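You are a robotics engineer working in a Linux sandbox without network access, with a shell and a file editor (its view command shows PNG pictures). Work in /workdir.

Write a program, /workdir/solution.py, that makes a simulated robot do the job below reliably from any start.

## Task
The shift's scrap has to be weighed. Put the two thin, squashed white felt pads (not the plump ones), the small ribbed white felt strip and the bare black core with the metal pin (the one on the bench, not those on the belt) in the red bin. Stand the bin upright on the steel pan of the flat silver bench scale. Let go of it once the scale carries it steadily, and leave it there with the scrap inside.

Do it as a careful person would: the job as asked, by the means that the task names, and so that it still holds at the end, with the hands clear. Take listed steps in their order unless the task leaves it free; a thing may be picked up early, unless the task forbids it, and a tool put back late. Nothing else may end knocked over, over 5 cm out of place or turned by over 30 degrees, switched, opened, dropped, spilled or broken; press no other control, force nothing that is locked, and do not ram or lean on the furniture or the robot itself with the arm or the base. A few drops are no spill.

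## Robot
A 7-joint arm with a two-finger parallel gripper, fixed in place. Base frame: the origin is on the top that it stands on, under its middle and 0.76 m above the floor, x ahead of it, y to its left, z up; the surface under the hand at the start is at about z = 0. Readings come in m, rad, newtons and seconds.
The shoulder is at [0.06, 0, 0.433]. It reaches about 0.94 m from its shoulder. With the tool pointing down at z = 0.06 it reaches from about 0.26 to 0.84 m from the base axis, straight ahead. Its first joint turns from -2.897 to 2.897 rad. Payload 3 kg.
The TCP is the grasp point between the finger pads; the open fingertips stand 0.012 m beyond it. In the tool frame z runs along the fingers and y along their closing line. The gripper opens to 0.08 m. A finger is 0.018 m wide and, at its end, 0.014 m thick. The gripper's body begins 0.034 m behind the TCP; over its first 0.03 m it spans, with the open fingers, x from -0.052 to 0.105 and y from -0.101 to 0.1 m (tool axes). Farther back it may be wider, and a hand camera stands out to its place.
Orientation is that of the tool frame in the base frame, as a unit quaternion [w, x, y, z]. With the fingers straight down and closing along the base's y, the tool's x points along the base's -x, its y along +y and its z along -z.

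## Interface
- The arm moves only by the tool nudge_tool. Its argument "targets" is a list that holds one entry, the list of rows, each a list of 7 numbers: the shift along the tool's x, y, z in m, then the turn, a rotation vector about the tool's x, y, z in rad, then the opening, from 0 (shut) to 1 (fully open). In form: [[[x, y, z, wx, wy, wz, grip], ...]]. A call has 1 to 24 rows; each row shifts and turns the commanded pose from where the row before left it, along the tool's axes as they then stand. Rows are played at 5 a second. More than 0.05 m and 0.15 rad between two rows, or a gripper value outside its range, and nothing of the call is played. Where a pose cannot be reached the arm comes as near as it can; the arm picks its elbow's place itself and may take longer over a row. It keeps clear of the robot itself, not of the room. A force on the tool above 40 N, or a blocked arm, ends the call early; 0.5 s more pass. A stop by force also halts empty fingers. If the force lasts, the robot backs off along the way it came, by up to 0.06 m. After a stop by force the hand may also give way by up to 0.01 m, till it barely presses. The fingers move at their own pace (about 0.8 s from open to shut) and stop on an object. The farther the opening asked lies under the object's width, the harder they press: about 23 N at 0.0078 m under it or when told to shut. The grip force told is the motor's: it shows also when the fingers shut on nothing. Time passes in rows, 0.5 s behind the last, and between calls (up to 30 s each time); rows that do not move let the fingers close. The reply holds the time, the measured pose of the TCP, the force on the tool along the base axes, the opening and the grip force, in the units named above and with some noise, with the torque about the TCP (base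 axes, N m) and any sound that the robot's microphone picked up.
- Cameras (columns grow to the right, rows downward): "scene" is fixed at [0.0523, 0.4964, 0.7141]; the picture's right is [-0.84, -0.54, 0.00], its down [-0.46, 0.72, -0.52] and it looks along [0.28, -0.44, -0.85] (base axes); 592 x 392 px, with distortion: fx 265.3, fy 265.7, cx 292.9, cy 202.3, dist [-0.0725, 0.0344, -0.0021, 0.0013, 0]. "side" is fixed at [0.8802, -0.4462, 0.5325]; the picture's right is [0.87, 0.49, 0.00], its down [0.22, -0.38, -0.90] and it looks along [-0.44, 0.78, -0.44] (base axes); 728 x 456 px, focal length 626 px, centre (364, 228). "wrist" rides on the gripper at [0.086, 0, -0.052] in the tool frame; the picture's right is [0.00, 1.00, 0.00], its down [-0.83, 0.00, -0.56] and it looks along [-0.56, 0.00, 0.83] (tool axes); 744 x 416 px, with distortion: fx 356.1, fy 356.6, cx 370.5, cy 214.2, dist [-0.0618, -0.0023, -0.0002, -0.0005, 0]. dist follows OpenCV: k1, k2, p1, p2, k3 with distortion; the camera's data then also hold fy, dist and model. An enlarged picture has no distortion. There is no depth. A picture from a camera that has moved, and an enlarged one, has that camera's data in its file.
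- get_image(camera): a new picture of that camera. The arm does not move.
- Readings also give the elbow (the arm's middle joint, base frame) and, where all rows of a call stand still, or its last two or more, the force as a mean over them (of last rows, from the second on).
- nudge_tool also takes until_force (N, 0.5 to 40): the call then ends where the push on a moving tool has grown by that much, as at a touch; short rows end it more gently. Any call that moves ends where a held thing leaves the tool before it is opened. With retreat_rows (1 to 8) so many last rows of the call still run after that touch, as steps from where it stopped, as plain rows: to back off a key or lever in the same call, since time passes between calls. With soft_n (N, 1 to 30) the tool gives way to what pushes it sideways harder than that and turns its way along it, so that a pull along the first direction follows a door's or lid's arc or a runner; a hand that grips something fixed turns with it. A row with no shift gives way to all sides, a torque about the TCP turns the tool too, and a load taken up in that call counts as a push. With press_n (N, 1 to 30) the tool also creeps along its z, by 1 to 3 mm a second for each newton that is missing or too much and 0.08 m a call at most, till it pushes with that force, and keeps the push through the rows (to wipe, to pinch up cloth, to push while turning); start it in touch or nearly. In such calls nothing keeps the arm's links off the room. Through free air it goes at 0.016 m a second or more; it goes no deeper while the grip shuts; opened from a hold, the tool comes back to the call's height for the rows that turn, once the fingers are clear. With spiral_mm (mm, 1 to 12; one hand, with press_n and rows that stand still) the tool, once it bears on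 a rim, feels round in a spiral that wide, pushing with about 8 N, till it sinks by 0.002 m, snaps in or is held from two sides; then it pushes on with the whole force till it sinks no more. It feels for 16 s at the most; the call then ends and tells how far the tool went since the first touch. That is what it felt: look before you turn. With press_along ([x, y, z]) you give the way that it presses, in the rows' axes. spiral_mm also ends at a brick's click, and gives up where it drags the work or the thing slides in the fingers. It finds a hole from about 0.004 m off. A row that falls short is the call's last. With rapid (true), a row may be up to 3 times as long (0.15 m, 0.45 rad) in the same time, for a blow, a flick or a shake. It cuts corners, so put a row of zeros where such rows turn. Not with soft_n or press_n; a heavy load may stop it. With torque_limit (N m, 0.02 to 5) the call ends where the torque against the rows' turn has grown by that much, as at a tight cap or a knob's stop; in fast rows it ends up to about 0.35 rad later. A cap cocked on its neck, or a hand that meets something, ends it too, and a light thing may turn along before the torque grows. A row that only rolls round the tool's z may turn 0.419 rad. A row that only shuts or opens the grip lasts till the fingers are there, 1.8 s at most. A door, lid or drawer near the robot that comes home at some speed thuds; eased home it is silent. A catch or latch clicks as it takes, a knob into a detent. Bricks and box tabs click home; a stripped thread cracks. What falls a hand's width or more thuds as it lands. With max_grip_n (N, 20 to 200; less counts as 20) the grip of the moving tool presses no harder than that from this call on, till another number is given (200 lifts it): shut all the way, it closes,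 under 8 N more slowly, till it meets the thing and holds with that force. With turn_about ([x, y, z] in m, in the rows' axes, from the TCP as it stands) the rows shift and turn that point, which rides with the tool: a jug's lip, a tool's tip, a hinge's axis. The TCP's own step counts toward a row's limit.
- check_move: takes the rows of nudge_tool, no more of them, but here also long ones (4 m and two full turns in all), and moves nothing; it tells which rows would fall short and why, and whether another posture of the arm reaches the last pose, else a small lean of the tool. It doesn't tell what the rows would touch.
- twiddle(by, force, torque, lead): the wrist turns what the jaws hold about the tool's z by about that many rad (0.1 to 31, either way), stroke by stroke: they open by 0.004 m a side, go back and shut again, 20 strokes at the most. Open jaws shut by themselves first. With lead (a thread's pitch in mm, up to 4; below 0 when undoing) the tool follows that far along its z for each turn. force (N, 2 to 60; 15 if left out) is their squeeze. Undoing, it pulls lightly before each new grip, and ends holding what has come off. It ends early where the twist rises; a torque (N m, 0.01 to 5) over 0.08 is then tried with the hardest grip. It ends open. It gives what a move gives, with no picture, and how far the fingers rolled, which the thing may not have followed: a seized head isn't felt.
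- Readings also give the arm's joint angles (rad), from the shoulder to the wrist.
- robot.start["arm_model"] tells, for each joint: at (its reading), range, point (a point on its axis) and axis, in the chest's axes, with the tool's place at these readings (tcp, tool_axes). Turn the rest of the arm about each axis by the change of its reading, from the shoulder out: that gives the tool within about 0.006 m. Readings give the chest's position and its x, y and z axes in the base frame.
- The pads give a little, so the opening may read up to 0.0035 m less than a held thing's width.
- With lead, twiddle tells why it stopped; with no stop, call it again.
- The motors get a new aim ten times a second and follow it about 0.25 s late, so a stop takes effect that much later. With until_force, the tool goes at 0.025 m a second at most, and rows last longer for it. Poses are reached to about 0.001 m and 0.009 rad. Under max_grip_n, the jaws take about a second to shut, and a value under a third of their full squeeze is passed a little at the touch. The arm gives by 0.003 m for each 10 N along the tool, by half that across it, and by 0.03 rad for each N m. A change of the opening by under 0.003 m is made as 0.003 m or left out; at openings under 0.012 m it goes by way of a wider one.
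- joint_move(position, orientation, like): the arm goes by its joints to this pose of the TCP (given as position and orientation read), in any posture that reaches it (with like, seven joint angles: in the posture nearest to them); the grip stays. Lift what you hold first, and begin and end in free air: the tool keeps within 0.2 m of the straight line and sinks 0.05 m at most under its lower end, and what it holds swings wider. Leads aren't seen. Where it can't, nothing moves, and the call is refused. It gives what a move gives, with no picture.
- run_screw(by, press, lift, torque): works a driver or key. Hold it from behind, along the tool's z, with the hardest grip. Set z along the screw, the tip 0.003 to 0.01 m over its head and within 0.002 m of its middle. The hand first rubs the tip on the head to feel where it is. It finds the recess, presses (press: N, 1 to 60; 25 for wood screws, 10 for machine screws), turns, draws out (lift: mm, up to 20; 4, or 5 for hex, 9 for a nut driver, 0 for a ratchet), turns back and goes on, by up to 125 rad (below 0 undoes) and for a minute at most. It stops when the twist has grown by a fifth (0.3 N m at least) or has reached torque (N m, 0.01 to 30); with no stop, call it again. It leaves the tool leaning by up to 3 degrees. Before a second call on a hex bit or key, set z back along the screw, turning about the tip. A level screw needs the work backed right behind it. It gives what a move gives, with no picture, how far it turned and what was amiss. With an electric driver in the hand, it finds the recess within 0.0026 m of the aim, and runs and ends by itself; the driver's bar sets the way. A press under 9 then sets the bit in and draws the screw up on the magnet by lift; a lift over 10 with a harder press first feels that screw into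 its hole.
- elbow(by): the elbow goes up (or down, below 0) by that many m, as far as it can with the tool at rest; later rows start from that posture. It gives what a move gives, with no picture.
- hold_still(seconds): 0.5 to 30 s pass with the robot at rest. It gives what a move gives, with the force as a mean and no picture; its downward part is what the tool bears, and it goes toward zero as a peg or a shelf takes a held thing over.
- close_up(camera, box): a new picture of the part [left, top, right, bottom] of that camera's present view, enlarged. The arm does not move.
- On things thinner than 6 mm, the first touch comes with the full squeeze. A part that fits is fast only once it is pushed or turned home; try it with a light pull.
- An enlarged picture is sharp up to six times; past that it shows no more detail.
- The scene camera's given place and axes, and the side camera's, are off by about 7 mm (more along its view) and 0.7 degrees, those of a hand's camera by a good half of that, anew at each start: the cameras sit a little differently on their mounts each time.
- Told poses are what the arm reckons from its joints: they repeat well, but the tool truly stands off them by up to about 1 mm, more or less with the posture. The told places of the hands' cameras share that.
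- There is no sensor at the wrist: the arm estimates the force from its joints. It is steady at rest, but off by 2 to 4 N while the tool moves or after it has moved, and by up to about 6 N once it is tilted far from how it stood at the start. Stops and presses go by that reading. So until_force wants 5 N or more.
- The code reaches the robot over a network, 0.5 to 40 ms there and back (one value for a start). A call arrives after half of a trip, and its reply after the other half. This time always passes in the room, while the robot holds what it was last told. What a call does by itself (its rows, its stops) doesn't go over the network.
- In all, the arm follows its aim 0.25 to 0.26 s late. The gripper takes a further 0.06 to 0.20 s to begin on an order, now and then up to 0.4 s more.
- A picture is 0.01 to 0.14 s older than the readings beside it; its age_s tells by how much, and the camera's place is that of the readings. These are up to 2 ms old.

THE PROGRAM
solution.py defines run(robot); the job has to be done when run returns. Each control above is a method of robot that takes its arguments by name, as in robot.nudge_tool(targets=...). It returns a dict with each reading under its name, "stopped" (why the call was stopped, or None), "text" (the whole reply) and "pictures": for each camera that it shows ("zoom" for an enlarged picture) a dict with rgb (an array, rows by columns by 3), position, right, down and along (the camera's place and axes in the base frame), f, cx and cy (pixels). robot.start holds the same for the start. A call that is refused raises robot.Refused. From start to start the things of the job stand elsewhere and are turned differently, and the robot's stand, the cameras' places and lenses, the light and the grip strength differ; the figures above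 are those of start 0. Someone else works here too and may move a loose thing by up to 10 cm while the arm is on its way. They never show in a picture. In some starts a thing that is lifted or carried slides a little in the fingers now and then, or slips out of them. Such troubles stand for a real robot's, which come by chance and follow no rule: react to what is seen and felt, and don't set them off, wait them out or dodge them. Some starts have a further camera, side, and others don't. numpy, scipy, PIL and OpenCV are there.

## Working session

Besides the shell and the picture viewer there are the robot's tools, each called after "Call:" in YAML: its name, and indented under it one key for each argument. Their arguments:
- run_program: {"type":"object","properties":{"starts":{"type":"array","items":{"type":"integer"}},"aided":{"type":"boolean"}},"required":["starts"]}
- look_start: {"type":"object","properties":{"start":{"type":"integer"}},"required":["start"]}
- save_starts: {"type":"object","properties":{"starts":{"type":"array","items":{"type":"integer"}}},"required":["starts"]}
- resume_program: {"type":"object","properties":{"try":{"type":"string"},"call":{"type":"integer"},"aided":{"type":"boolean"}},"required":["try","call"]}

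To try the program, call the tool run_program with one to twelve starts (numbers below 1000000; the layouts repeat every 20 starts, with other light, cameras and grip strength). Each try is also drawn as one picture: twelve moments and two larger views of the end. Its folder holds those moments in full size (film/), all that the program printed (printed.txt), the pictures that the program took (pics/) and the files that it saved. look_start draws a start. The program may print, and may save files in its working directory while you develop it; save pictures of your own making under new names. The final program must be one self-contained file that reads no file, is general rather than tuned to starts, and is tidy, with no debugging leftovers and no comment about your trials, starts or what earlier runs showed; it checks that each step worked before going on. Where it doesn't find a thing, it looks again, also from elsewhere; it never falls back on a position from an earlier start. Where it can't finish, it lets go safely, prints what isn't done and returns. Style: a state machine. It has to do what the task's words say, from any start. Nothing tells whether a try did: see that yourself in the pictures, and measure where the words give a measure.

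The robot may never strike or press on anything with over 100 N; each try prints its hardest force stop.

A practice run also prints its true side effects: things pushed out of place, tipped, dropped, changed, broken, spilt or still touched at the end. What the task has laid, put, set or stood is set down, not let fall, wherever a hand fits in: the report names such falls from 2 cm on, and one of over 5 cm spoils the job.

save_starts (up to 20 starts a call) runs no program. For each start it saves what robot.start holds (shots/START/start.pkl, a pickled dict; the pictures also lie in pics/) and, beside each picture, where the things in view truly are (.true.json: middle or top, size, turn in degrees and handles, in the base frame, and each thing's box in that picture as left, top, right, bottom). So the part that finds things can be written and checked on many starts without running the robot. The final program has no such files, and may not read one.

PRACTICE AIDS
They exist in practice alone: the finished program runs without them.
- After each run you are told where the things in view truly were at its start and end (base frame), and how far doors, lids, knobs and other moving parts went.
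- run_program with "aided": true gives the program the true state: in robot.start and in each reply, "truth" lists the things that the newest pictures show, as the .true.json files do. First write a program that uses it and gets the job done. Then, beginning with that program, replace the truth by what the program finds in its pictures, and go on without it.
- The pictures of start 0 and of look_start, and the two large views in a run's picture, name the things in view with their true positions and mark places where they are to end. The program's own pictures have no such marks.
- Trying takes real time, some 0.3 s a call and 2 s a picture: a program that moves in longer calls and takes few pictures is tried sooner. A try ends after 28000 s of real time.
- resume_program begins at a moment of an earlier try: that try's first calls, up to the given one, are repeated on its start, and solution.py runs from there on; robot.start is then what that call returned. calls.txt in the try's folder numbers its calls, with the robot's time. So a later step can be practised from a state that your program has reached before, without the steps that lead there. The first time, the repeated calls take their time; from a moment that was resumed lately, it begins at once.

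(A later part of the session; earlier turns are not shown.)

```bash
cd /workdir; cat dev/p3_view.py dev/p4_things.py
```

```text
# ---------------------------------------------------------------- pictures

def disc(radius):
    return cv2.getStructuringElement(cv2.MORPH_ELLIPSE, (2 * radius + 1, 2 * radius + 1))


def grown(mask, radius):
    return cv2.dilate(mask.astype(np.uint8), disc(radius)) > 0


def shrunk(mask, radius):
    return cv2.erode(mask.astype(np.uint8), disc(radius)) > 0


def opened(mask, radius):
    return grown(shrunk(mask, radius), radius)


def contours_of(mask, least_area=0):
    """The outer contours of a mask's patches as arrays of pixels, the largest first."""
    found, _ = cv2.findContours(mask.astype(np.uint8), cv2.RETR_EXTERNAL, cv2.CHAIN_APPROX_NONE)
    return [c[:, 0] for c in sorted(found, key=cv2.contourArea, reverse=True) if cv2.contourArea(c) >= least_area]


def filled(shape, polygon):
    return cv2.fillPoly(np.zeros(shape, np.uint8), [np.round(polygon).astype(np.int32)], 1) > 0


def beyond_hull(points, corners):
    """How far each point lies outside the convex hull of the corners; negative inside."""
    hull = corners[cv2.convexHull(corners.astype(np.float32), returnPoints=False)[:, 0]]
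    sides = np.roll(hull, -1, axis=0) - hull
    normals = sides[:, ::-1] * [1, -1] / (np.linalg.norm(sides, axis=1, keepdims=True) + 1e-12)
    return (points @ normals.T - (hull * normals).sum(axis=1)).max(axis=1)


class View:
    """One picture with its camera, sorted by colour.

    `mount` corrects the camera's told place (a shift and a turn in its own axes);
    `in_front` lists convex solids, such as the fingers, that hide part of the picture.
    """

    def __init__(self, picture, mount=np.zeros(6), in_front=()):
        told = np.array([picture["right"], picture["down"], picture["along"]], float)
        self.position = np.array(picture["position"]) + mount[:3] @ told
        self.axes = Rotation.from_rotvec(mount[3:]).as_matrix() @ told
        self.focal = np.array([picture["f"], picture.get("fy", picture["f"])])
        self.centre = np.array([picture["cx"], picture["cy"]])
        self.dist = np.array(picture.get("dist", np.zeros(5)), float)
        self.shape = picture["rgb"].shape[:2]

        self.colour = cv2.GaussianBlur(picture["rgb"].astype(np.float32), (0, 0), 0.8) + 4
        red, green, blue = np.moveaxis(self.colour, 2, 0)
        self.bright, self.redness, self.blueness = green, red / green, blue / green
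        self.shown = np.ones(self.shape, bool)
        for solid in in_front:
            self.shown &= ~grown(self.cover(solid), 6)
        self.teal = (self.redness < 0.17) & (green > 70) & self.shown
        self.green = (self.redness < 0.85) & (self.blueness < 1.14) & ~self.teal & self.shown
        self.red = (self.redness > 1.45) & (red > 1.3 * blue) & (np.abs(green - blue) < 0.16 * red) & self.shown
        self.pale = (np.abs(self.redness - 1.04) < 0.19) & (np.abs(self.blueness - 1) < 0.2) & (green > 45) & self.shown

    def edges(self):
        """Where the colour changes as fast as at a thing's edge; round a glare it changes slowly."""
        logs = np.log(self.colour + 20)
        return cv2.morphologyEx(logs, cv2.MORPH_GRADIENT, np.ones((3, 3))).max(axis=2) > 0.1

    def rays(self, points):
        """Points of the room as directions (right, down) at unit depth, and their depths."""
        local = (points - self.position) @ self.axes.T
        return local[..., :2] / np.maximum(local[..., 2:], 0.005), local[..., 2]

    def pixels(self, points):
        rays = self.rays(points)[0]
        rays = rays / np.maximum(1, np.linalg.norm(rays, axis=-1, keepdims=True) / 1.9)
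        x, y = rays[..., 0], rays[..., 1]
        k1, k2, p1, p2, k3 = self.dist
        r2 = x * x + y * y
        radial = 1 + r2 * (k1 + r2 * (k2 + r2 * k3))
        bent = np.stack([x * radial + 2 * p1 * x * y + p2 * (r2 + 2 * x * x),
                         y * radial + 2 * p2 * x * y + p1 * (r2 + 2 * y * y)], axis=-1)
        return bent * self.focal + self.centre

    def rays_of(self, pixels):
        bent = (np.asarray(pixels, float).reshape(-1, 1, 2) - self.centre) / self.focal
        return cv2.undistortPoints(bent, np.eye(3), self.dist)[:, 0]

    def ground(self, pixels, height):
        """Where these pixels lie on the level plane at that height."""
        rays = self.rays_of(pixels)
        ways = np.column_stack([rays, np.ones(len(rays))]) @ self.axes
        return self.position[:2] + ways[:, :2] * (height - self.position[2]) / np.minimum(ways[:, 2:], -0.02)

    def sample(self, layer, points):
        """What a layer of the picture holds at points of the room; zero outside the picture."""
        column, row = np.moveaxis(np.round(self.pixels(points)).astype(int), -1, 0)
        inside = (row >= 0) & (row < self.shape[0]) & (column >= 0) & (column < self.shape[1])
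        return np.where(inside, layer[row * inside, column * inside], layer.dtype.type(0))

    def cover(self, solid):
        """The part of the picture that a convex solid takes up."""
        between = np.linspace(solid[:, None], solid[None], 5).reshape(-1, 3)
        return filled(self.shape, cv2.convexHull(self.pixels(between).astype(np.float32))[:, 0])

    def outline(self, contour, beside=None):
        """The part of a contour that is a thing's own edge, not the picture's or a finger's."""
        free = shrunk(np.pad(self.shown, 1), 3)[1:-1, 1:-1]
        if beside is not None:
            free &= grown(beside, 4)
        kept = contour[free[contour[:, 1], contour[:, 0]]]
        return Outline(self, self.rays_of(kept[::1 + len(kept) // 200])) if len(kept) >= 12 else None


@dataclass
class Outline:
    view: View
    rays: np.ndarray

    def gaps(self, solids):
        """How far (m) each point lies outside the silhouette of these convex solids."""
        gaps = []
        for solid in solids:
            corners, depths = self.view.rays(solid)
            gaps.append(beyond_hull(self.rays, corners) * np.abs(depths).mean())
        return np.min(gaps, axis=0)


def ring(width, length, radius, height, steps=4):
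    """Corner points of a level rectangle with rounded corners."""
    angles = (np.arange(4)[:, None] + np.linspace(0, 1, steps)) * np.pi / 2
    corners = np.array([[1, 1], [-1, 1], [-1, -1], [1, -1]]) * [width / 2 - radius, length / 2 - radius]
    points = (corners[:, None] + radius * heading(angles)).reshape(-1, 2)
    return np.column_stack([points, np.full(len(points), height)])


def placed(points, place):
    """Points of a thing that stands at place = (x, y, yaw, height)."""
    return np.concatenate([points[..., :2] @ turn_matrix(place[2]).T + place[:2], points[..., 2:] + place[3]], axis=-1)


def local(xy, place):
    """Level coordinates of points in the axes of a thing that stands at that place."""
    return (np.asarray(xy)[..., :2] - place[:2]) @ turn_matrix(place[2])


# ---------------------------------------------------------------- the things

BIN_HEIGHT, BIN_FLOOR = 0.085, 0.003
BIN_SIZE, BIN_INSIDE = np.array([0.158, 0.208, BIN_HEIGHT]), np.array([0.139, 0.189])
BIN = [np.vstack([ring(*BIN_SIZE[:2], 0.015, z) for z in (BIN_HEIGHT, BIN_HEIGHT - 0.006)]),
       np.vstack([ring(0.147, 0.197, 0.01, z) for z in (0.08, 0.0)])]

SCALE_HEIGHT = 0.018
SCALE_SIZE = np.array([0.17, 0.22, SCALE_HEIGHT])
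SCALE = [np.vstack([ring(*SCALE_SIZE[:2], 0.02, z) for z in (SCALE_HEIGHT, SCALE_HEIGHT - 0.004)])]
PAN_MIDDLE = np.array([0.0, 0.018, SCALE_HEIGHT])
TARE_BUTTON = np.array([0.055, -0.086, SCALE_HEIGHT + 0.002])


def block(low, high):
    return np.array(list(itertools.product(*zip(low, high))), float)


# The core's origin is the middle of its body, and its pin points along y.
CORE_SIZE = np.array([0.026, 0.042, 0.019])
CORE = [block([-0.0135, -0.02, 0.001], [0.0135, 0.019, 0.016]),
        block([-0.016, 0.018, 0.003], [0.016, 0.022, 0.016]),
        block([-0.001, 0.02, 0.011], [0.001, 0.061, 0.013])]
PAD_SIZE, STRIP_SIZE = np.array([0.028, 0.03, 0.012]), np.array([0.021, 0.03, 0.01])
FELT_AREA, CORE_AREA = 8.5e-4, 11.5e-4
THICKEST_SCRAP, SAME_PIECE, SIGHTING_HEIGHT = 0.0155, 0.025, 0.008


@dataclass
class Fit:
    """A thing's place, with the share of the outline points that agree with it."""
    place: np.ndarray
    support: float
    cost: float


def silhouette_gaps(solids, place, outlines):
    solids = [placed(solid, place) for solid in solids]
    return np.concatenate([outline.gaps(solids) for outline in outlines])


def fit_solids(solids, outlines, guesses):
    """The place on its level at which a rigid thing best fills the outlines."""
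    fits = []
    for guess in guesses:
        def misfit(change):
            gaps = silhouette_gaps(solids, guess + np.r_[change, 0], outlines)
            return np.r_[gaps, change * [0.05, 0.05, 0.005]]

        change = np.zeros(3)
        for loss, tolerance in (("soft_l1", 0.005), ("cauchy", 0.002)):
            result = least_squares(misfit, change, loss=loss, f_scale=tolerance, x_scale=[0.01, 0.01, 0.1], max_nfev=20)
            change = result.x
        fits.append(Fit(guess + np.r_[change, 0], np.mean(np.abs(result.fun[:-3]) < 0.006), result.cost))
    return min(fits, key=lambda fit: fit.cost)


def turned_guesses(xy, count, period):
    return [np.r_[xy, period * k / count, 0] for k in range(count)]


def share_in_view(view, solids, place):
    return view.sample(view.shown, placed(np.vstack(solids), place)).mean()


def ground_area(view, contour, height):
    return cv2.contourArea(view.ground(contour, height).astype(np.float32))


def red_patch(view):
    """The contour of the largest red patch that is big enough to be the bin, or None."""
    for contour in contours_of(opened(view.red, 1), 300)[:3]:
        near = np.linalg.norm(view.ground(contour, 0.05).mean(axis=0)) < 1.3
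        if near and ground_area(view, contour, 0.05) > 0.008:
            return contour
    return None


def bin_outlines(views):
    """The bin's edge in each picture that shows it, without the notches that things before it make."""
    outlines = []
    for view in views:
        contour = red_patch(view)
        if contour is not None:
            rays = view.rays_of(contour)
            outlines.append(view.outline(contour[beyond_hull(rays, rays) > -0.012]))
    return [outline for outline in outlines if outline]


def find_bin(views, scale=None):
    """The bin's place from pictures that show most of it, on the bench or on the scale; or None."""
    patches = [(view, red_patch(view)) for view in views]
    patches = [(view, contour) for view, contour in patches if contour is not None and view.outline(contour)]
    if not patches:
        return None
    view, contour = max(patches, key=lambda patch: len(patch[0].outline(patch[1]).rays) * ground_area(*patch, 0.05))
    fit = fit_solids(BIN, bin_outlines(views), turned_guesses(view.ground(contour, 0.05).mean(axis=0), 4, np.pi))
    if scale is not None and (np.abs(local(fit.place, scale)) < SCALE_SIZE[:2] / 2).all():
        fit = fit_solids(BIN, bin_outlines(views), [np.r_[fit.place[:3], SCALE_HEIGHT]])
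    seen = max(share_in_view(view, BIN, fit.place) for view in views)
    return fit.place if fit.support > 0.6 and seen > 0.6 else None


def confirm(solids, outlines, place, slack):
    """The place corrected by a near look, or None where the thing is no longer there."""
    if not outlines:
        return None
    fit = fit_solids(solids, outlines, [place])
    change = fit.place - place
    return fit.place if fit.support > 0.7 and np.linalg.norm(change[:2]) < slack and abs(change[2]) < 0.15 else None


def steel_mask(view):
    return opened(view.pale & ~grown(view.red, 2), 2)


def scale_outlines(views, place):
    outlines = []
    for view in views:
        if share_in_view(view, SCALE, place) > 0.1:
            mask = steel_mask(view) & view.cover(placed(SCALE[0] * [1.3, 1.25, 1], place))
            bench = view.green & view.cover(placed(SCALE[0] * [1.25, 1.2, 1], place)) & ~grown(mask | view.red, 2)
            outlines += [view.outline(contour, bench) for contour in contours_of(mask, 400)[:4]]
    return [outline for outline in outlines if outline]


def button_contrast(view, place):
    """How much darker than the steel round it the tare button's spot is."""
    circle = np.column_stack([heading(np.linspace(0, 2 * np.pi, 24)), np.zeros(24)])
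    spot, steel = (view.sample(view.bright * view.shown, placed(TARE_BUTTON + radius * circle, place))
                   for radius in (0.0065, 0.016))
    return 1 - np.median(spot) / np.median(steel) if min(spot.min(), steel.min()) > 0 else 0.0


def find_scale(views):
    """The place of the scale: a plain steel rectangle with a dark button at one corner; or None."""
    found = []
    for view in views:
        mask = steel_mask(view)
        for contour in contours_of(mask, 1000):
            outline = view.outline(contour, view.green)
            if not outline or not 0.6 < ground_area(view, contour, SCALE_HEIGHT) / SCALE_SIZE[:2].prod() < 1.6:
                continue
            middle = view.ground(contour, SCALE_HEIGHT).mean(axis=0)
            fit = fit_solids(SCALE, [outline], turned_guesses(middle, 3, np.pi))
            top = view.cover(placed(SCALE[0], fit.place)) & view.shown
            if fit.support < 0.55 or share_in_view(view, SCALE, fit.place) < 0.7 or mask[top].mean() < 0.8:
                continue
            for place in (fit.place, fit.place + [0, 0, np.pi, 0]):
                found.append((fit.support * button_contrast(view, place), place))
    score, place = max(found, key=lambda entry: entry[0], default=(0, None))
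    return fit_solids(SCALE, scale_outlines(views, place), [place]).place if score > 0.1 else None


# Points that the wrist camera sees on the two open fingertips, in its own axes.
FINGERTIPS = np.array([[-0.0505, 0.0318, 0.1006], [0.0507, 0.0318, 0.1006]])
MOUNT_SPREAD = np.array([0.003, 0.003, 0.004, 0.005, 0.006, 0.007])


def fingertip_pixels(views):
    """Where the fingertips show: the patches at the pictures' foot that are green in none of them."""
    fixed = opened(np.all([(view.redness > 0.8) | (view.blueness > 1.14) for view in views], axis=0), 3)
    tips = []
    for expected in views[0].pixels(views[0].position + FINGERTIPS @ views[0].axes).astype(int):
        left, top = expected[0] - 110, expected[1] - 50
        window = fixed[top:, left:left + 220]
        first = np.argmax(window.sum(axis=1) > 25)
        columns = np.nonzero(window[first + 4:first + 40])[1]
        if not 15 < first < 85 or not 1500 < len(columns) < 4000:
            return None
        tips.append([left + columns.mean(), top + first])
    return np.array(tips)


def fit_mount(views, things):
    """How the wrist camera sits on its mount, from the fingertips and from things seen from several sides.

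    `things` lists (solids, place, outlines); the views are corrected as well.
    """
    told = [(view.position, view.axes) for view in views]
    tips, tip_points = fingertip_pixels(views), views[0].position + FINGERTIPS @ views[0].axes

    def misfit(values):
        for view, (position, axes) in zip(views, told):
            view.position = position + values[:3] @ axes
            view.axes = Rotation.from_rotvec(values[3:6]).as_matrix() @ axes
        parts = [values[:6] / MOUNT_SPREAD]
        if tips is not None:
            parts.append((views[0].pixels(tip_points) - tips).ravel() / 2.5)
        for (solids, place, outlines), change in zip(things, values[6:].reshape(-1, 4)):
            gaps = silhouette_gaps(solids, place + np.r_[change[:3], 0], outlines) - change[3]
            parts.append(np.tanh(gaps / 0.004) * np.sqrt(600 / len(gaps)))
        return np.concatenate(parts)

    values = least_squares(misfit, np.zeros(6 + 4 * len(things)), x_scale=0.003, max_nfev=20).x
    misfit(values)
    return values[:6]


@dataclass(eq=False)
class Sighting:
    """A small white ("felt") or black ("core") thing in one picture; `whole` if nothing hides or touches it."""
    kind: str
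    xy: np.ndarray
    outline: Outline
    whole: bool

    @property
    def distance(self):
        return np.linalg.norm(self.outline.view.position - np.r_[self.xy, 0])


def patch_kind(bright, pale):
    """What a patch is, by the brightness of its pixels and by which of them are pale; None if it is no scrap."""
    brightest = np.percentile(bright, 92)
    if np.mean(bright < 0.28 * brightest) > 0.07:
        return "core"
    return "felt" if np.mean(pale) > 0.7 and brightest > 110 else None


def sighting_of(view, contour, hidden):
    """The sighting that a patch makes if it is small, sharp-edged and alone on a green ground; else None."""
    xy, area = view.ground(contour, SIGHTING_HEIGHT).mean(axis=0), ground_area(view, contour, SIGHTING_HEIGHT)
    grazing = np.linalg.norm(xy - view.position[:2]) > 2.3 * view.position[2]
    if grazing or not 2.5e-4 < area < 3.5e-3:
        return None
    corner = np.maximum(contour.min(axis=0) - 8, 0)
    crop = np.s_[corner[1]:contour[:, 1].max() + 9, corner[0]:contour[:, 0].max() + 9]
    patch = filled(hidden[crop].shape, contour - corner)
    border = grown(patch, 5) & ~grown(patch, 2)
    ground, inside = border & ~hidden[crop], shrunk(patch, 1)
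    if ground.sum() < 0.5 * border.sum() or not inside.any():
        return None
    if np.mean(view.blueness[crop][ground] > 1.14) > 0.2 or view.teal[crop][ground].mean() > 0.1:
        return None
    sharp = view.edges[contour[:, 1], contour[:, 0]]
    kind = patch_kind(view.bright[crop][inside], view.pale[crop][inside])
    outline = view.outline(contour[sharp], ~grown(hidden, 6))
    if sharp.mean() < 0.85 or not kind or not outline:
        return None
    framed = contour.min() > 2 and (contour.max(axis=0) + 3 < view.shape[::-1]).all()
    return Sighting(kind, xy, outline, framed and ground.sum() > 0.85 * border.sum())


def sightings(view, covered=()):
    """The small things that a picture shows on the bench; the higher thresholds part them from glare."""
    hidden = grown(opened(view.red, 2), 3) | ~view.shown
    for solid in covered:
        hidden |= grown(view.cover(solid), 2)
    found, taken = [], np.zeros(view.shape, bool)
    for threshold in (0.82, 0.88, 0.93, 0.97):
        for contour in contours_of((view.redness > threshold) & ~hidden & ~taken, 30):
            sighting = sighting_of(view, contour, hidden)
            if sighting:
                found.append(sighting)
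                taken |= filled(view.shape, contour)
    return found


def contents(view, place):
    """How many pieces of each kind a picture shows in the bin; one that lies under another is missed."""
    inside = view.cover(placed(ring(*BIN_INSIDE, 0.01, BIN_HEIGHT), place)) & view.shown
    black = (view.redness < 2.2) & (view.bright < 35)
    count = {"felt": 0, "core": 0}
    for contour in contours_of(opened(((view.redness < 1.5) | black) & inside, 1)):
        area, bright = ground_area(view, contour, place[3] + 0.012), view.bright[shrunk(filled(view.shape, contour), 1)]
        if area > 0.35 * FELT_AREA and len(bright):
            if np.mean(bright < 0.33 * np.percentile(bright, 92)) > 0.08:
                count["core"] = 1
                count["felt"] += max(0, round((area - CORE_AREA) / FELT_AREA))
            else:
                count["felt"] += max(1, round(area / FELT_AREA))
    return count


@dataclass(frozen=True)
class Scrap:
    """A piece as it lies, with its size along its own axes.

    `held` are its points in the tool's axes once it is taken.
    """
    kind: str
    place: np.ndarray
    size: np.ndarray
    misfit: float
    seen: tuple = ()
    held: np.ndarray = None

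    @property
    def plump(self):
        return self.kind == "felt" and self.size.min() > THICKEST_SCRAP

    @property
    def corners(self):
        """Its corner points in the base frame; the first eight are those of its body."""
        solids = CORE if self.kind == "core" else [block(self.size * [-0.5, -0.5, 0], self.size * [0.5, 0.5, 1])]
        return placed(np.vstack(solids), self.place)

    def half_width(self, poses):
        """How far its body stands out from the tool's middle along the closing line, at these poses."""
        return np.abs(in_tool(self.corners[:8], poses)[..., 1]).max(axis=-1)

    def opening_at(self, poses):
        return np.minimum(2 * self.half_width(poses) + 0.02, FULL_OPENING)

    def taken_at(self, pose):
        """The piece in the fingers, once they have closed on it at this pose."""
        points = in_tool(self.corners, pose)
        return replace(self, held=points - [0, points[:8, 1].mean(), 0])


def pillow(size):
    """A lying felt pad: flat at its two ends, rounded along its sides."""
    rim = heading(np.arange(12) * np.pi / 6)
    x, z = (np.sign(rim) * np.abs(rim) ** 0.57).T
    return np.vstack([np.column_stack([x, np.full(12, end), z + 1]) for end in (-1, 1)]) * size / 2


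def measure_core(seen):
    fit = fit_solids(CORE, [seen[0].outline], turned_guesses(seen[0].xy, 8, 2 * np.pi))
    gaps = silhouette_gaps(CORE, fit.place, [seen[0].outline])
    return Scrap("core", fit.place, CORE_SIZE, np.abs(gaps).mean() / 0.003, seen)


def measure_felt(seen):
    """Fits a pillow to the outlines; the first one tells its place."""
    pixel_sizes = [s.distance / s.outline.view.focal[0] for s in seen]

    def misfit(values):
        shifts = np.r_[0, 0, values[6:]].reshape(-1, 2)
        usual = min((PAD_SIZE, STRIP_SIZE), key=lambda size: abs(size[0] - values[3]))
        parts = [(values[3:6] - usual) / [0.003, 0.003, 0.004], values[6:] / 0.002]
        for sighting, pixel, shift in zip(seen, pixel_sizes, shifts):
            place = np.r_[values[:2] + shift, values[2], 0]
            gaps = silhouette_gaps([pillow(values[3:6])], place, [sighting.outline]) - 0.5 * pixel
            parts.append(gaps / (pixel + 0.0003) * np.sqrt(30 / len(gaps)))
        return np.concatenate(parts)

    guesses = [np.r_[seen[0].xy, yaw, PAD_SIZE, np.zeros(2 * len(seen) - 2)] for yaw in np.arange(4) * np.pi / 4]
    scales = np.r_[0.002, 0.002, 0.1, np.full(2 * len(seen) + 1, 0.002)]
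    best = min((least_squares(misfit, guess, loss="soft_l1", x_scale=scales, max_nfev=20) for guess in guesses),
               key=lambda result: result.cost)
    size = np.abs(best.x[3:6])
    off_size = min(np.linalg.norm(np.sort(size) - np.sort(wanted)) for wanted in (PAD_SIZE, STRIP_SIZE))
    return Scrap("felt", np.r_[best.x[:3], 0], size, off_size / 0.007, seen)


@functools.cache
def measure(*seen):
    """The piece that these sightings show, the nearest one first."""
    return measure_core(seen) if seen[0].kind == "core" else measure_felt(seen)
```

```bash
cd /workdir; cat dev/p5_terrain.py dev/p6_plan.py
```

```text
# ---------------------------------------------------------------- the bench

class Terrain:
    """How high things may stand on the bench, cell by cell.

    Wherever a picture shows green bench or floor, the whole line of sight is free.
    """

    CELL, RANGE = 0.008, 1.1
    LEVELS = (0.0, 0.012, 0.025, 0.045, 0.07, 0.1, 0.13, 0.17, 0.22, 0.28)
    UNSEEN, TALL = 0.15, 2.0
    # The robot's own stand: its plate, and the columns (x, y, radius) that rise from it.
    PLATE_PLACE, PLATE_SIZE = np.array([-0.022, 0.048, 0.0, 0.0]), np.array([0.335, 0.345, 0.1])
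    COLUMNS = ((0.06, 0.0, 0.08), (-0.155, 0.175, 0.04))

    def __init__(self):
        ticks = np.arange(-self.RANGE, self.RANGE, self.CELL)
        self.xy = np.stack(np.meshgrid(ticks, ticks, indexing="ij"), axis=-1)
        self.carved = np.where(self.round_about(np.array(self.COLUMNS[0]), 0.52), self.LEVELS[-1], self.TALL)
        self.seen, self.behind_bin, self.stood_on = np.zeros((3, *self.carved.shape), bool)
        self.stood_on[self.cells([0.0, 0.0])] = True
        self.tint = np.zeros(self.carved.shape)

    def cells(self, points):
        index = np.round((np.asarray(points)[..., :2] + self.RANGE) / self.CELL).astype(int)
        return tuple(np.moveaxis(np.clip(index, 0, len(self.xy) - 1), -1, 0))

    def footprint(self, place, size, margin=0.0):
        return (np.abs(local(self.xy, place)) < size[:2] / 2 + margin).all(axis=-1)

    def round_about(self, xy, radius):
        return np.linalg.norm(self.xy - xy[:2], axis=-1) < radius

    def add(self, view):
        green, red = shrunk(view.green, 1), grown(view.red, 4) & view.shown
        low_things = red.copy()
        for tray in contours_of(view.teal, 300):
            low_things |= filled(view.shape, cv2.convexHull(tray)[:, 0]) & view.shown
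        ground = np.dstack([self.xy, np.zeros(self.carved.shape)])
        self.seen |= view.sample(view.shown & ~red, ground)
        self.behind_bin |= view.sample(red, ground)
        self.tint = np.maximum(self.tint, view.sample((view.blueness - view.redness) * green, ground))
        for level in self.LEVELS:
            unsure = self.carved > level
            free = view.sample(green | low_things if level > BIN_HEIGHT else green, ground[unsure] + [0, 0, level])
            self.carved[unsure] = np.where(free, level, self.carved[unsure])

    def clear(self, place, size, margin):
        """Takes the ground under and round a known thing for plain bench."""
        self.carved[self.footprint(place, size, margin)] = 0
        self.stood_on |= self.footprint(place, size, -0.004)

    def heights(self, things=()):
        """The height of each cell, with the robot's stand and these (place, size) on it."""
        heights = np.where(self.seen, self.carved, np.minimum(self.carved, self.UNSEEN * ~self.behind_bin))
        beside_plate = self.footprint(self.PLATE_PLACE, self.PLATE_SIZE, 0.08)
        heights[beside_plate] = np.minimum(heights[beside_plate], self.PLATE_SIZE[2])
        for place, size in [(self.PLATE_PLACE, self.PLATE_SIZE), *things]:
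            inside = self.footprint(place, size)
            heights[inside] = np.maximum(heights[inside], place[3] + size[2])
        for *xy, radius in self.COLUMNS:
            heights[self.round_about(xy, radius)] = self.TALL
        return heights.astype(np.float32)

    def open_ground(self, point):
        """The ground that hangs together with this point, with the small things on it; the rail ends it."""
        _, labels = cv2.connectedComponents(opened(self.heights() == 0, 2).astype(np.uint8), connectivity=4)
        return shrunk(grown(labels == labels[self.cells(point)], 5), 5)

    def sure_bench(self, point):
        """The ground between the things on the bench, and the open ground of the same tint; the floor is yellower."""
        corners = np.argwhere(self.stood_on)[:, ::-1].astype(np.int32)
        between = filled(self.carved.shape, cv2.convexHull(corners)[:, 0])
        tinted = self.tint > 0.75 * np.median(self.tint[between & (self.tint > 0)])
        return shrunk(grown(between | (opened(tinted, 2) & self.open_ground(point)), 2), 2)


class Scene:
    """What has been seen so far: the bin, the scale, the scrap and the room round them."""

    def __init__(self):
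        self.terrain = Terrain()
        self.bin = self.scale = None
        self.sighted = []
        self.pieces = []

    def put_bin(self, place):
        self.bin = place
        self.terrain.clear(place, BIN_SIZE, 0.015)

    def put_scale(self, place):
        self.scale = place
        self.terrain.clear(place, SCALE_SIZE, 0.015)

    def things(self, but=None):
        """(place, size) of each known thing, but for the one that stands at the given place."""
        things = [(self.bin, BIN_SIZE), (self.scale, SCALE_SIZE)] + [(p.place, p.size) for p in self.pieces]
        return [(place, size) for place, size in things
                if place is not None and (but is None or np.linalg.norm(place[:2] - but[:2]) > 0.015)]

    def note(self, view):
        """Takes in a picture; returns the small things that it shows on the bench."""
        self.terrain.add(view)
        bare = shrunk(view.green, 3)
        self.sighted = [s for s in self.sighted if not view.sample(bare, np.r_[s.xy, 0.006])]
        new = sightings(view, [placed(SCALE[0], self.scale)])
        self.sighted += new
        return new

    def forget(self, xy):
        self.sighted = [s for s in self.sighted if np.linalg.norm(s.xy - xy[:2]) > SAME_PIECE]
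        self.pieces = [p for p in self.pieces if np.linalg.norm(p.place[:2] - xy[:2]) > SAME_PIECE]

    def sort_out(self):
        """Lists the things on the bench that may be scrap, the likeliest first."""
        ground, level = self.terrain.open_ground(self.scale), self.terrain.heights() == 0
        groups = []
        for sighting in sorted(self.sighted, key=lambda s: (not s.whole, s.distance)):
            group = next((g for g in groups if np.linalg.norm(g[0].xy - sighting.xy) < SAME_PIECE), None)
            if group is None:
                groups.append([sighting])
            elif sighting.whole:
                group.append(sighting)
        groups = [max(([s for s in group if s.kind == kind] for kind in ("core", "felt")), key=len) for group in groups]
        ranked = []
        for group in groups:
            if ground[self.terrain.cells(group[0].xy)] and np.linalg.norm(group[0].xy) < 1.05:
                piece = measure(*group[:3])
                clutter = 1 - level[self.terrain.round_about(piece.place, 0.09)].mean()
                heap = sum(np.linalg.norm(other[0].xy - group[0].xy) < 0.09 for other in groups) - 1
                ranked.append((piece.misfit + 1.5 / len(group) + 4 * clutter + 0.7 * heap, piece))
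        self.pieces = [piece for doubt, piece in sorted(ranked, key=lambda entry: entry[0]) if doubt < 3.2]
        for piece in self.pieces:
            if piece.misfit < 1.2 and len(piece.seen) > 1:
                self.terrain.clear(piece.place, piece.size, 0.02)


# ---------------------------------------------------------------- planning

OPEN_FINGERS = np.vstack(finger_solids(FULL_OPENING))
WRIST = wire_frame([(-0.05, 0.05, -0.05, 0.05, -0.15), (-0.05, 0.05, -0.05, 0.05, -0.28)], spacing=0.03)
HAND = np.vstack([HAND_BODY[::2], WRIST])
RELEASE_OPENING, WALL_OPENING = 0.044, 0.04
STAND_OFF, HAND_ROOM = 0.08, 0.13
# A grasp that costs more than this is made only where nothing else helps.
AWKWARD = 1.2


def every(*choices):
    """All combinations of the choices, as one array for each."""
    return np.array(list(itertools.product(*choices)), float).T


BIN_UNDERSIDE = every(np.linspace(-0.077, 0.077, 9), np.linspace(-0.102, 0.102, 12), [0]).T


def backed_off(poses, distance):
    """Poses drawn back along the fingers."""
    return poses - distance * np.concatenate([tool_axes(poses)[..., 2], np.zeros_like(poses[..., 3:])], axis=-1)


def poses_round(piece, yaw, pitch, along):
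    """Poses with the fingertips just over the bench on both sides of a piece, set back from its middle by `along`."""
    height = piece.place[3] + 0.003 + 0.012 * np.cos(pitch) + 0.009 * np.abs(np.sin(pitch))
    return np.column_stack([piece.place[:2] + along[:, None] * heading(yaw), height, yaw, pitch, np.zeros(len(yaw))])


def sideways(poses, distances):
    """Poses shifted along the fingers' closing line."""
    return poses + distances[:, None] * np.column_stack([tool_axes(poses)[..., 1], np.zeros((len(poses), 3))])


class Planner:
    """Finds poses and ways that the arm reaches and that keep clear of what stands on the bench.

    A move is an array of poses: the first is where the arm travels to, the others follow from there.
    """

    def __init__(self, kin, scene, now, but=None):
        self.kin, self.scene, self.terrain, self.now = kin, scene, scene.terrain, now
        self.heights = self.terrain.heights(scene.things(but))
        self.tight, self.wide = (cv2.dilate(self.heights, disc(radius)) for radius in (1, 2))
        self.wary = self.wide.copy()
        for place, size in scene.things(but):
            if size[2] > 0.05:
                # The bin may be pushed aside while the arm is on its way.
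                near = self.terrain.footprint(place, size, 0.1)
                self.wary[near] = np.maximum(self.wary[near], size[2] - 0.02)

    def headroom(self, points, poses, heights):
        """How high the lowest of these points of the tool is over the ground below it."""
        spots = in_base(points, poses)
        return (spots[..., 2] - heights[self.terrain.cells(spots)]).min(axis=-1)

    def best(self, moves, costs, test=None, wanted=8):
        """The cheapest moves that are in reach and pass the test, each with its cost."""
        costs = costs + 0.05 * np.abs(self.kin.twist(moves[:, 0]) - self.kin.twist(self.now))
        order, found = np.argsort(costs), []
        for batch in np.array_split(order, len(order) // 250 + 1):
            if len(found) >= wanted and costs[batch[0]] > found[0][0]:
                break
            if test is not None and len(batch):
                batch = batch[test(moves[batch])]
            for step in range(moves.shape[1]):
                if len(batch):
                    joints, reached = self.kin.inverse(moves[batch, -1 - step])
                    costs[batch] += 0.3 * self.kin.strain(joints) / moves.shape[1]
                    batch = batch[reached]
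            found = sorted(found + [(costs[index], index) for index in batch])
        return [(cost, moves[index]) for cost, index in found[:wanted]]

    def looks(self, point, distance, slant, seen_from):
        """Poses that show a point in the middle of the picture, at about that slant and from a new side."""
        yaw, pitch, scale = every(np.radians(np.arange(0, 360, 20)), np.radians([-15, 0, 15, 30, 45]), [1, 1.3])
        poses = np.column_stack([np.zeros((len(yaw), 3)), yaw, pitch, np.zeros(len(yaw))])
        sight = tool_axes(poses) @ CAMERA_TURN[:, 2]
        poses[:, :3] = point - (distance * scale)[:, None] * sight - tool_axes(poses) @ CAMERA_PLACE
        costs = (scale - 1) + 0.8 * (np.arccos(-sight[:, 2]) - slant) ** 2
        for position in seen_from:
            before = (point - position) / np.linalg.norm(point - position)
            costs += np.exp(-np.sum((sight - before) ** 2, axis=1) / 0.15)
        between = point - np.linspace(0.25, 1, 20)[:, None, None] * distance * sight
        costs += 2 * (between[..., 2] < self.heights[self.terrain.cells(between)]).any(axis=0)
        whole = np.vstack([HAND, OPEN_FINGERS])
        return self.best(poses[:, None], costs, lambda moves: self.headroom(whole, moves[:, 0], self.wide) > 0.03)

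    def passable(self, moves, openings):
        """Whether hand and fingers keep clear of all things through each of these moves."""
        steps = np.concatenate([moves, (moves[:, 1:] + moves[:, :-1]) / 2], axis=1)
        poses = steps.reshape(-1, 6)
        openings = np.repeat(np.broadcast_to(openings, len(moves)), steps.shape[1])
        fingers = np.concatenate(finger_solids(openings), axis=1)
        free = (self.headroom(fingers, poses, self.tight) > 0.001) & (self.headroom(HAND, poses, self.wide) > 0.008)
        return free.reshape(steps.shape[:2]).all(axis=1)

    def grasps(self, piece):
        """Moves (stand-off, grasp) that take a piece by its sides."""
        felt = piece.kind == "felt"
        side, skew, pitch, along, across = every(
            range(4) if felt else (1, 3), np.radians([0, -12, 12, -24, 24] if felt else [0, -10, 10]),
            np.radians([0, -10, 10, -20, 20, 30, 38]), (0, -0.005, 0.005), (0, -0.01, 0.01, -0.017, 0.017))
        poses = sideways(poses_round(piece, piece.place[2] + side * np.pi / 2 + skew, pitch, along), across)
        costs = 1.2 * np.abs(pitch) + 7 * skew ** 2 + 30 * (np.abs(along) + np.abs(across))
        if felt:
            # A lying pad that is taken by its rounded sides may flip on edge.
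            costs += (0.6 if piece.size[0] > 0.0245 else 0.15) * (side % 2)
        return self.best(np.stack([backed_off(poses, STAND_OFF), poses], axis=1), costs,
                         lambda moves: self.passable(moves, piece.opening_at(moves[:, 1])))

    def rakes(self, piece):
        """Moves (stand-off, beside, end) in which one wide-open finger sweeps a far piece towards the base."""
        bearing, distance = self.kin.polar(piece.place)
        if distance < 0.8:
            return []
        side, skew, pitch, along = every(range(4), np.radians([0, -8, 8, -20, 20, -35, 35]), np.radians([20, 30, 38]),
                                         np.arange(0, 0.021, 0.001))
        poses = poses_round(piece, piece.place[2] + side * np.pi / 2 + skew, pitch, along)
        outward = tool_axes(poses)[:, :2, 1] @ heading(bearing)
        poses = sideways(poses, -np.sign(outward) * (FULL_OPENING / 2 - piece.half_width(poses) - 0.003))
        # A finger that doesn't reach the piece's middle would soon spin it, so it sweeps only a little.
        ends = sideways(poses, -np.sign(outward) * np.where(along < 0.009, 0.05, 0.02))
        costs = 100 * along + 3 * np.abs(skew) + 0.5 * pitch - np.abs(outward)
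        useful = np.abs(outward) > 0.25
        return self.best(np.stack([backed_off(poses, STAND_OFF), poses, ends], axis=1)[useful], costs[useful],
                         lambda moves: self.passable(moves, FULL_OPENING))

    def approaches(self, piece):
        """The grasps for a piece; or the rakes, where a grasp would be awkward at the end of the arm's reach."""
        grasps = self.grasps(piece)
        return grasps if grasps and grasps[0][0] < AWKWARD else self.rakes(piece) or grasps

    def releases(self, piece, lying=()):
        """Moves (hover, release) that bring a held piece close over the bin's floor.

        The hand is wider than the bin, so it dips in aslant as far as the walls allow.
        """
        place = self.scene.bin
        yaws = np.arange(0, 360, 5)
        deep = every(yaws[np.abs(wrap(yaws, 180)) < 36], (5, 10, 15), (-24, -22, -20, -18, -16, 16, 18, 20, 22, 24))
        angles = np.radians(np.hstack([deep, every(yaws[::3], (-10, 0, 10, 20, 30, 40), (-10, 0, 10))]).T)
        fingers = np.vstack([*finger_solids(RELEASE_OPENING), piece.held])
        turned = in_base(np.vstack([HAND_BODY, fingers]), np.column_stack([np.zeros_like(angles), angles]))
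        body_low, finger_low = turned[:, :-len(fingers), 2].min(axis=1), turned[:, -len(fingers):, 2].min(axis=1)
        resting = BIN_FLOOR + piece.size[2] / 2 - turned[:, -len(piece.held):, 2][:, :8].mean(axis=1)
        poses, costs = [], []
        for fall in (0.015, 0.0175, 0.024, 0.032, 0.04):
            height = resting + fall
            sunk = (turned[..., 2] + height[:, None] < BIN_HEIGHT + 0.003)[..., None]
            low, high = np.where(sunk, turned[..., :2], 1).min(axis=1), np.where(sunk, turned[..., :2], -1).max(axis=1)
            slack = (BIN_INSIDE - (high - low)) / 2
            fits = (slack.min(axis=1) > 0.004) & (height + finger_low > 0.007) & (height + body_low > 0.026)
            cost = 20 * fall + 1.2 * (fall > 0.02) + 70 * (0.012 - slack.min(axis=1)).clip(0)
            cost += 0.5 * np.sum(angles[:, 1:] ** 2, axis=1)
            for side in every((-1, 0, 1), (-1, 0, 1)).T:
                spare = (slack - 0.012).clip(0)
                chosen = fits & (spare[:, side != 0] > 0.008).all(axis=1)
                spot = placed(np.column_stack([side * spare - (low + high) / 2, height])[chosen], place)
                poses.append(np.column_stack([spot, angles[chosen] + [place[2], 0, 0]]))
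                costs.append(cost[chosen] + 0.02 * np.abs(side).sum())
        poses, costs = np.vstack(poses), np.concatenate(costs)
        for xy in lying:
            costs += 0.9 * np.exp(-np.sum((poses[:, :2] - xy) ** 2, axis=1) / 0.035 ** 2)
        hover = poses.copy()
        hover[:, 2] = place[3] + BIN_HEIGHT + 0.07
        outside = Planner(self.kin, self.scene, self.now, but=place)
        return self.best(np.stack([hover, poses], axis=1), costs,
                         lambda moves: outside.headroom(HAND, moves[:, 1], outside.wide) > 0.01)

    def bin_moves(self, goals, avoided):
        """Moves (stand-off, grip, set down) that take the bin by a wall and stand it at one of the goals."""
        place = self.scene.bin
        wall, side, pitch, along, goal = every(range(4), (-1, 1), np.radians([0, -10, 10, 20, 28]), (0, -0.015, 0.015),
                                               range(len(goals)))
        normal, goals = wall * np.pi / 2, np.array(goals)[goal.astype(int)]
        spot = (BIN_INSIDE[wall.astype(int) % 2, None] / 2 + 0.003) * heading(normal)
        spot += along[:, None] * heading(normal + np.pi / 2)
        body = in_base(HAND_BODY, np.outer(pitch, [0, 0, 0, 0, 1, 0]))
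        height = BIN_HEIGHT + 0.008 - body[..., 2].min(axis=1)

        def poses_at(places):
            turned = spot[:, :1] * heading(places[..., 2]) + spot[:, 1:] * heading(places[..., 2] + np.pi / 2)
            return np.column_stack([places[..., :2] + turned, places[..., 3] + height,
                                    places[..., 2] + normal + side * np.pi / 2, pitch, np.zeros(len(spot))])

        grips, ends = poses_at(place), poses_at(goals)
        costs = 0.8 * (wall % 2) + 1.5 * np.abs(pitch) + 30 * np.abs(along) + goals[:, 4]
        costs += 0.15 * np.abs(self.kin.twist(ends) - self.kin.twist(grips))
        for pose in avoided:
            costs += 0.5 * (np.linalg.norm(grips[:, :2] - pose[:2], axis=1) < 0.04)
        fingers = np.vstack(finger_solids(WALL_OPENING))

        def clear(moves):
            steps = moves.reshape(-1, 6)
            free = (self.headroom(fingers, steps, self.tight) > 0.005) & (self.headroom(HAND, steps, self.wide) > 0.01)
            return free.reshape(-1, 3).all(axis=1)

        return self.best(np.stack([backed_off(grips, STAND_OFF), grips, ends], axis=1), costs, clear)

    def free_spots(self):
        """Places (x, y, yaw, height, cost) on the open bench for the bin, in easy reach and away from the scrap."""
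        place = self.scene.bin
        bearing, distance, turn = every(np.arange(-2, 1.7, 0.04), np.arange(0.3, 0.73, 0.02), np.linspace(-1.4, 1.4, 9))
        xy = self.kin.at(bearing, distance)
        across, along = heading(place[2] + turn), heading(place[2] + turn + np.pi / 2)
        floors = xy[:, None] + BIN_UNDERSIDE[:, :1] * across[:, None] + BIN_UNDERSIDE[:, 1:2] * along[:, None]
        free = self.terrain.sure_bench(self.scene.scale) & (cv2.dilate(self.heights, disc(3)) == 0)
        shift = np.linalg.norm(xy - place[:2], axis=1)
        costs = shift + 0.1 * np.abs(turn) + 4 * np.abs(distance - distance.clip(0.4, 0.55))
        for piece in self.scene.pieces:
            offsets = np.column_stack([np.sum((piece.place[:2] - xy) * axis, axis=1) for axis in (across, along)])
            gaps = np.linalg.norm((np.abs(offsets) - BIN_SIZE[:2] / 2).clip(0), axis=1)
            costs += 300 * (HAND_ROOM - gaps).clip(0) ** 2
        spots = np.column_stack([xy, place[2] + turn, np.zeros(len(turn)), costs])
        spots = spots[free[self.terrain.cells(floors)].all(axis=1) & (shift > 0.02)]
        return list(spots[np.argsort(spots[:, 4])[:8]])

    def ways(self, start, end, points, gap, load=None):
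        """Ways between two poses that keep these points of the tool over all things, the best first.

        A load may slip, so it is kept over the open bench where it can be, and away from the scale's button.
        """
        share = np.linspace(0, 1, 18)[:, None]
        across = turn_matrix(np.pi / 2) @ (end - start)[:2] / max(np.linalg.norm((end - start)[:2]), 0.1)
        twists = self.kin.twist(np.array([start, end]))
        safe = self.terrain.sure_bench(self.scene.scale) & (self.heights < 0.016)
        safe |= self.terrain.footprint(self.scene.bin, BIN_SIZE, 0.01)
        risk = np.exp(-cv2.distanceTransform(safe.astype(np.uint8), cv2.DIST_L2, 3) * self.terrain.CELL / 0.04)
        button = self.terrain.round_about(placed(TARE_BUTTON, self.scene.scale), 0.022)
        bows, options = (0, -0.05, 0.05, -0.1, 0.1, -0.15, 0.15, -0.2, 0.2, -0.3, 0.3), []
        for bow, timing in itertools.product(bows, (1, 2.5, 0.5)):
            way = start + share * (end - start)
            way[:, :2] += bow * np.sin(np.pi * share) * across
            bearing, distance = self.kin.polar(way)
            way[:, 3] = bearing - (twists[0] + share[:, 0] ** timing * (twists[1] - twists[0]))
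            needed = way[:, 2] + (gap - self.headroom(points, way, self.wary)).clip(0)
            steps = np.linalg.norm(np.diff(way[:, :2], axis=0), axis=1) + 0.1 * np.abs(np.diff(way[:, 3]))
            covered = np.r_[0, np.cumsum(steps)]
            apart = (np.abs(covered[:, None] - covered) - 1.01 * steps.max()).clip(0)
            lifted = (needed - 0.8 * apart).max(axis=1)
            cost = covered[-1] + 4 * np.mean(lifted - way[:, 2]) + 0.02 * (timing != 1)
            cost += 10 * (min(0.33, distance[0], distance[-1]) - distance.min()).clip(0)
            if load is not None:
                over_button = button[self.terrain.cells(in_base(load, way))].any(axis=1)
                cost += 3 * covered[-1] * risk[self.terrain.cells(way)].mean() + 10 * over_button.mean()
            way[:, 2] = lifted
            if lifted.max() < 0.6 and np.abs(np.diff(bearing)).max() < np.pi:
                options.append((cost, np.vstack([way, end])))
        for _, way in sorted(options, key=lambda option: option[0])[:10]:
            if self.kin.inverse(way[1:])[1].all():
                yield way
```

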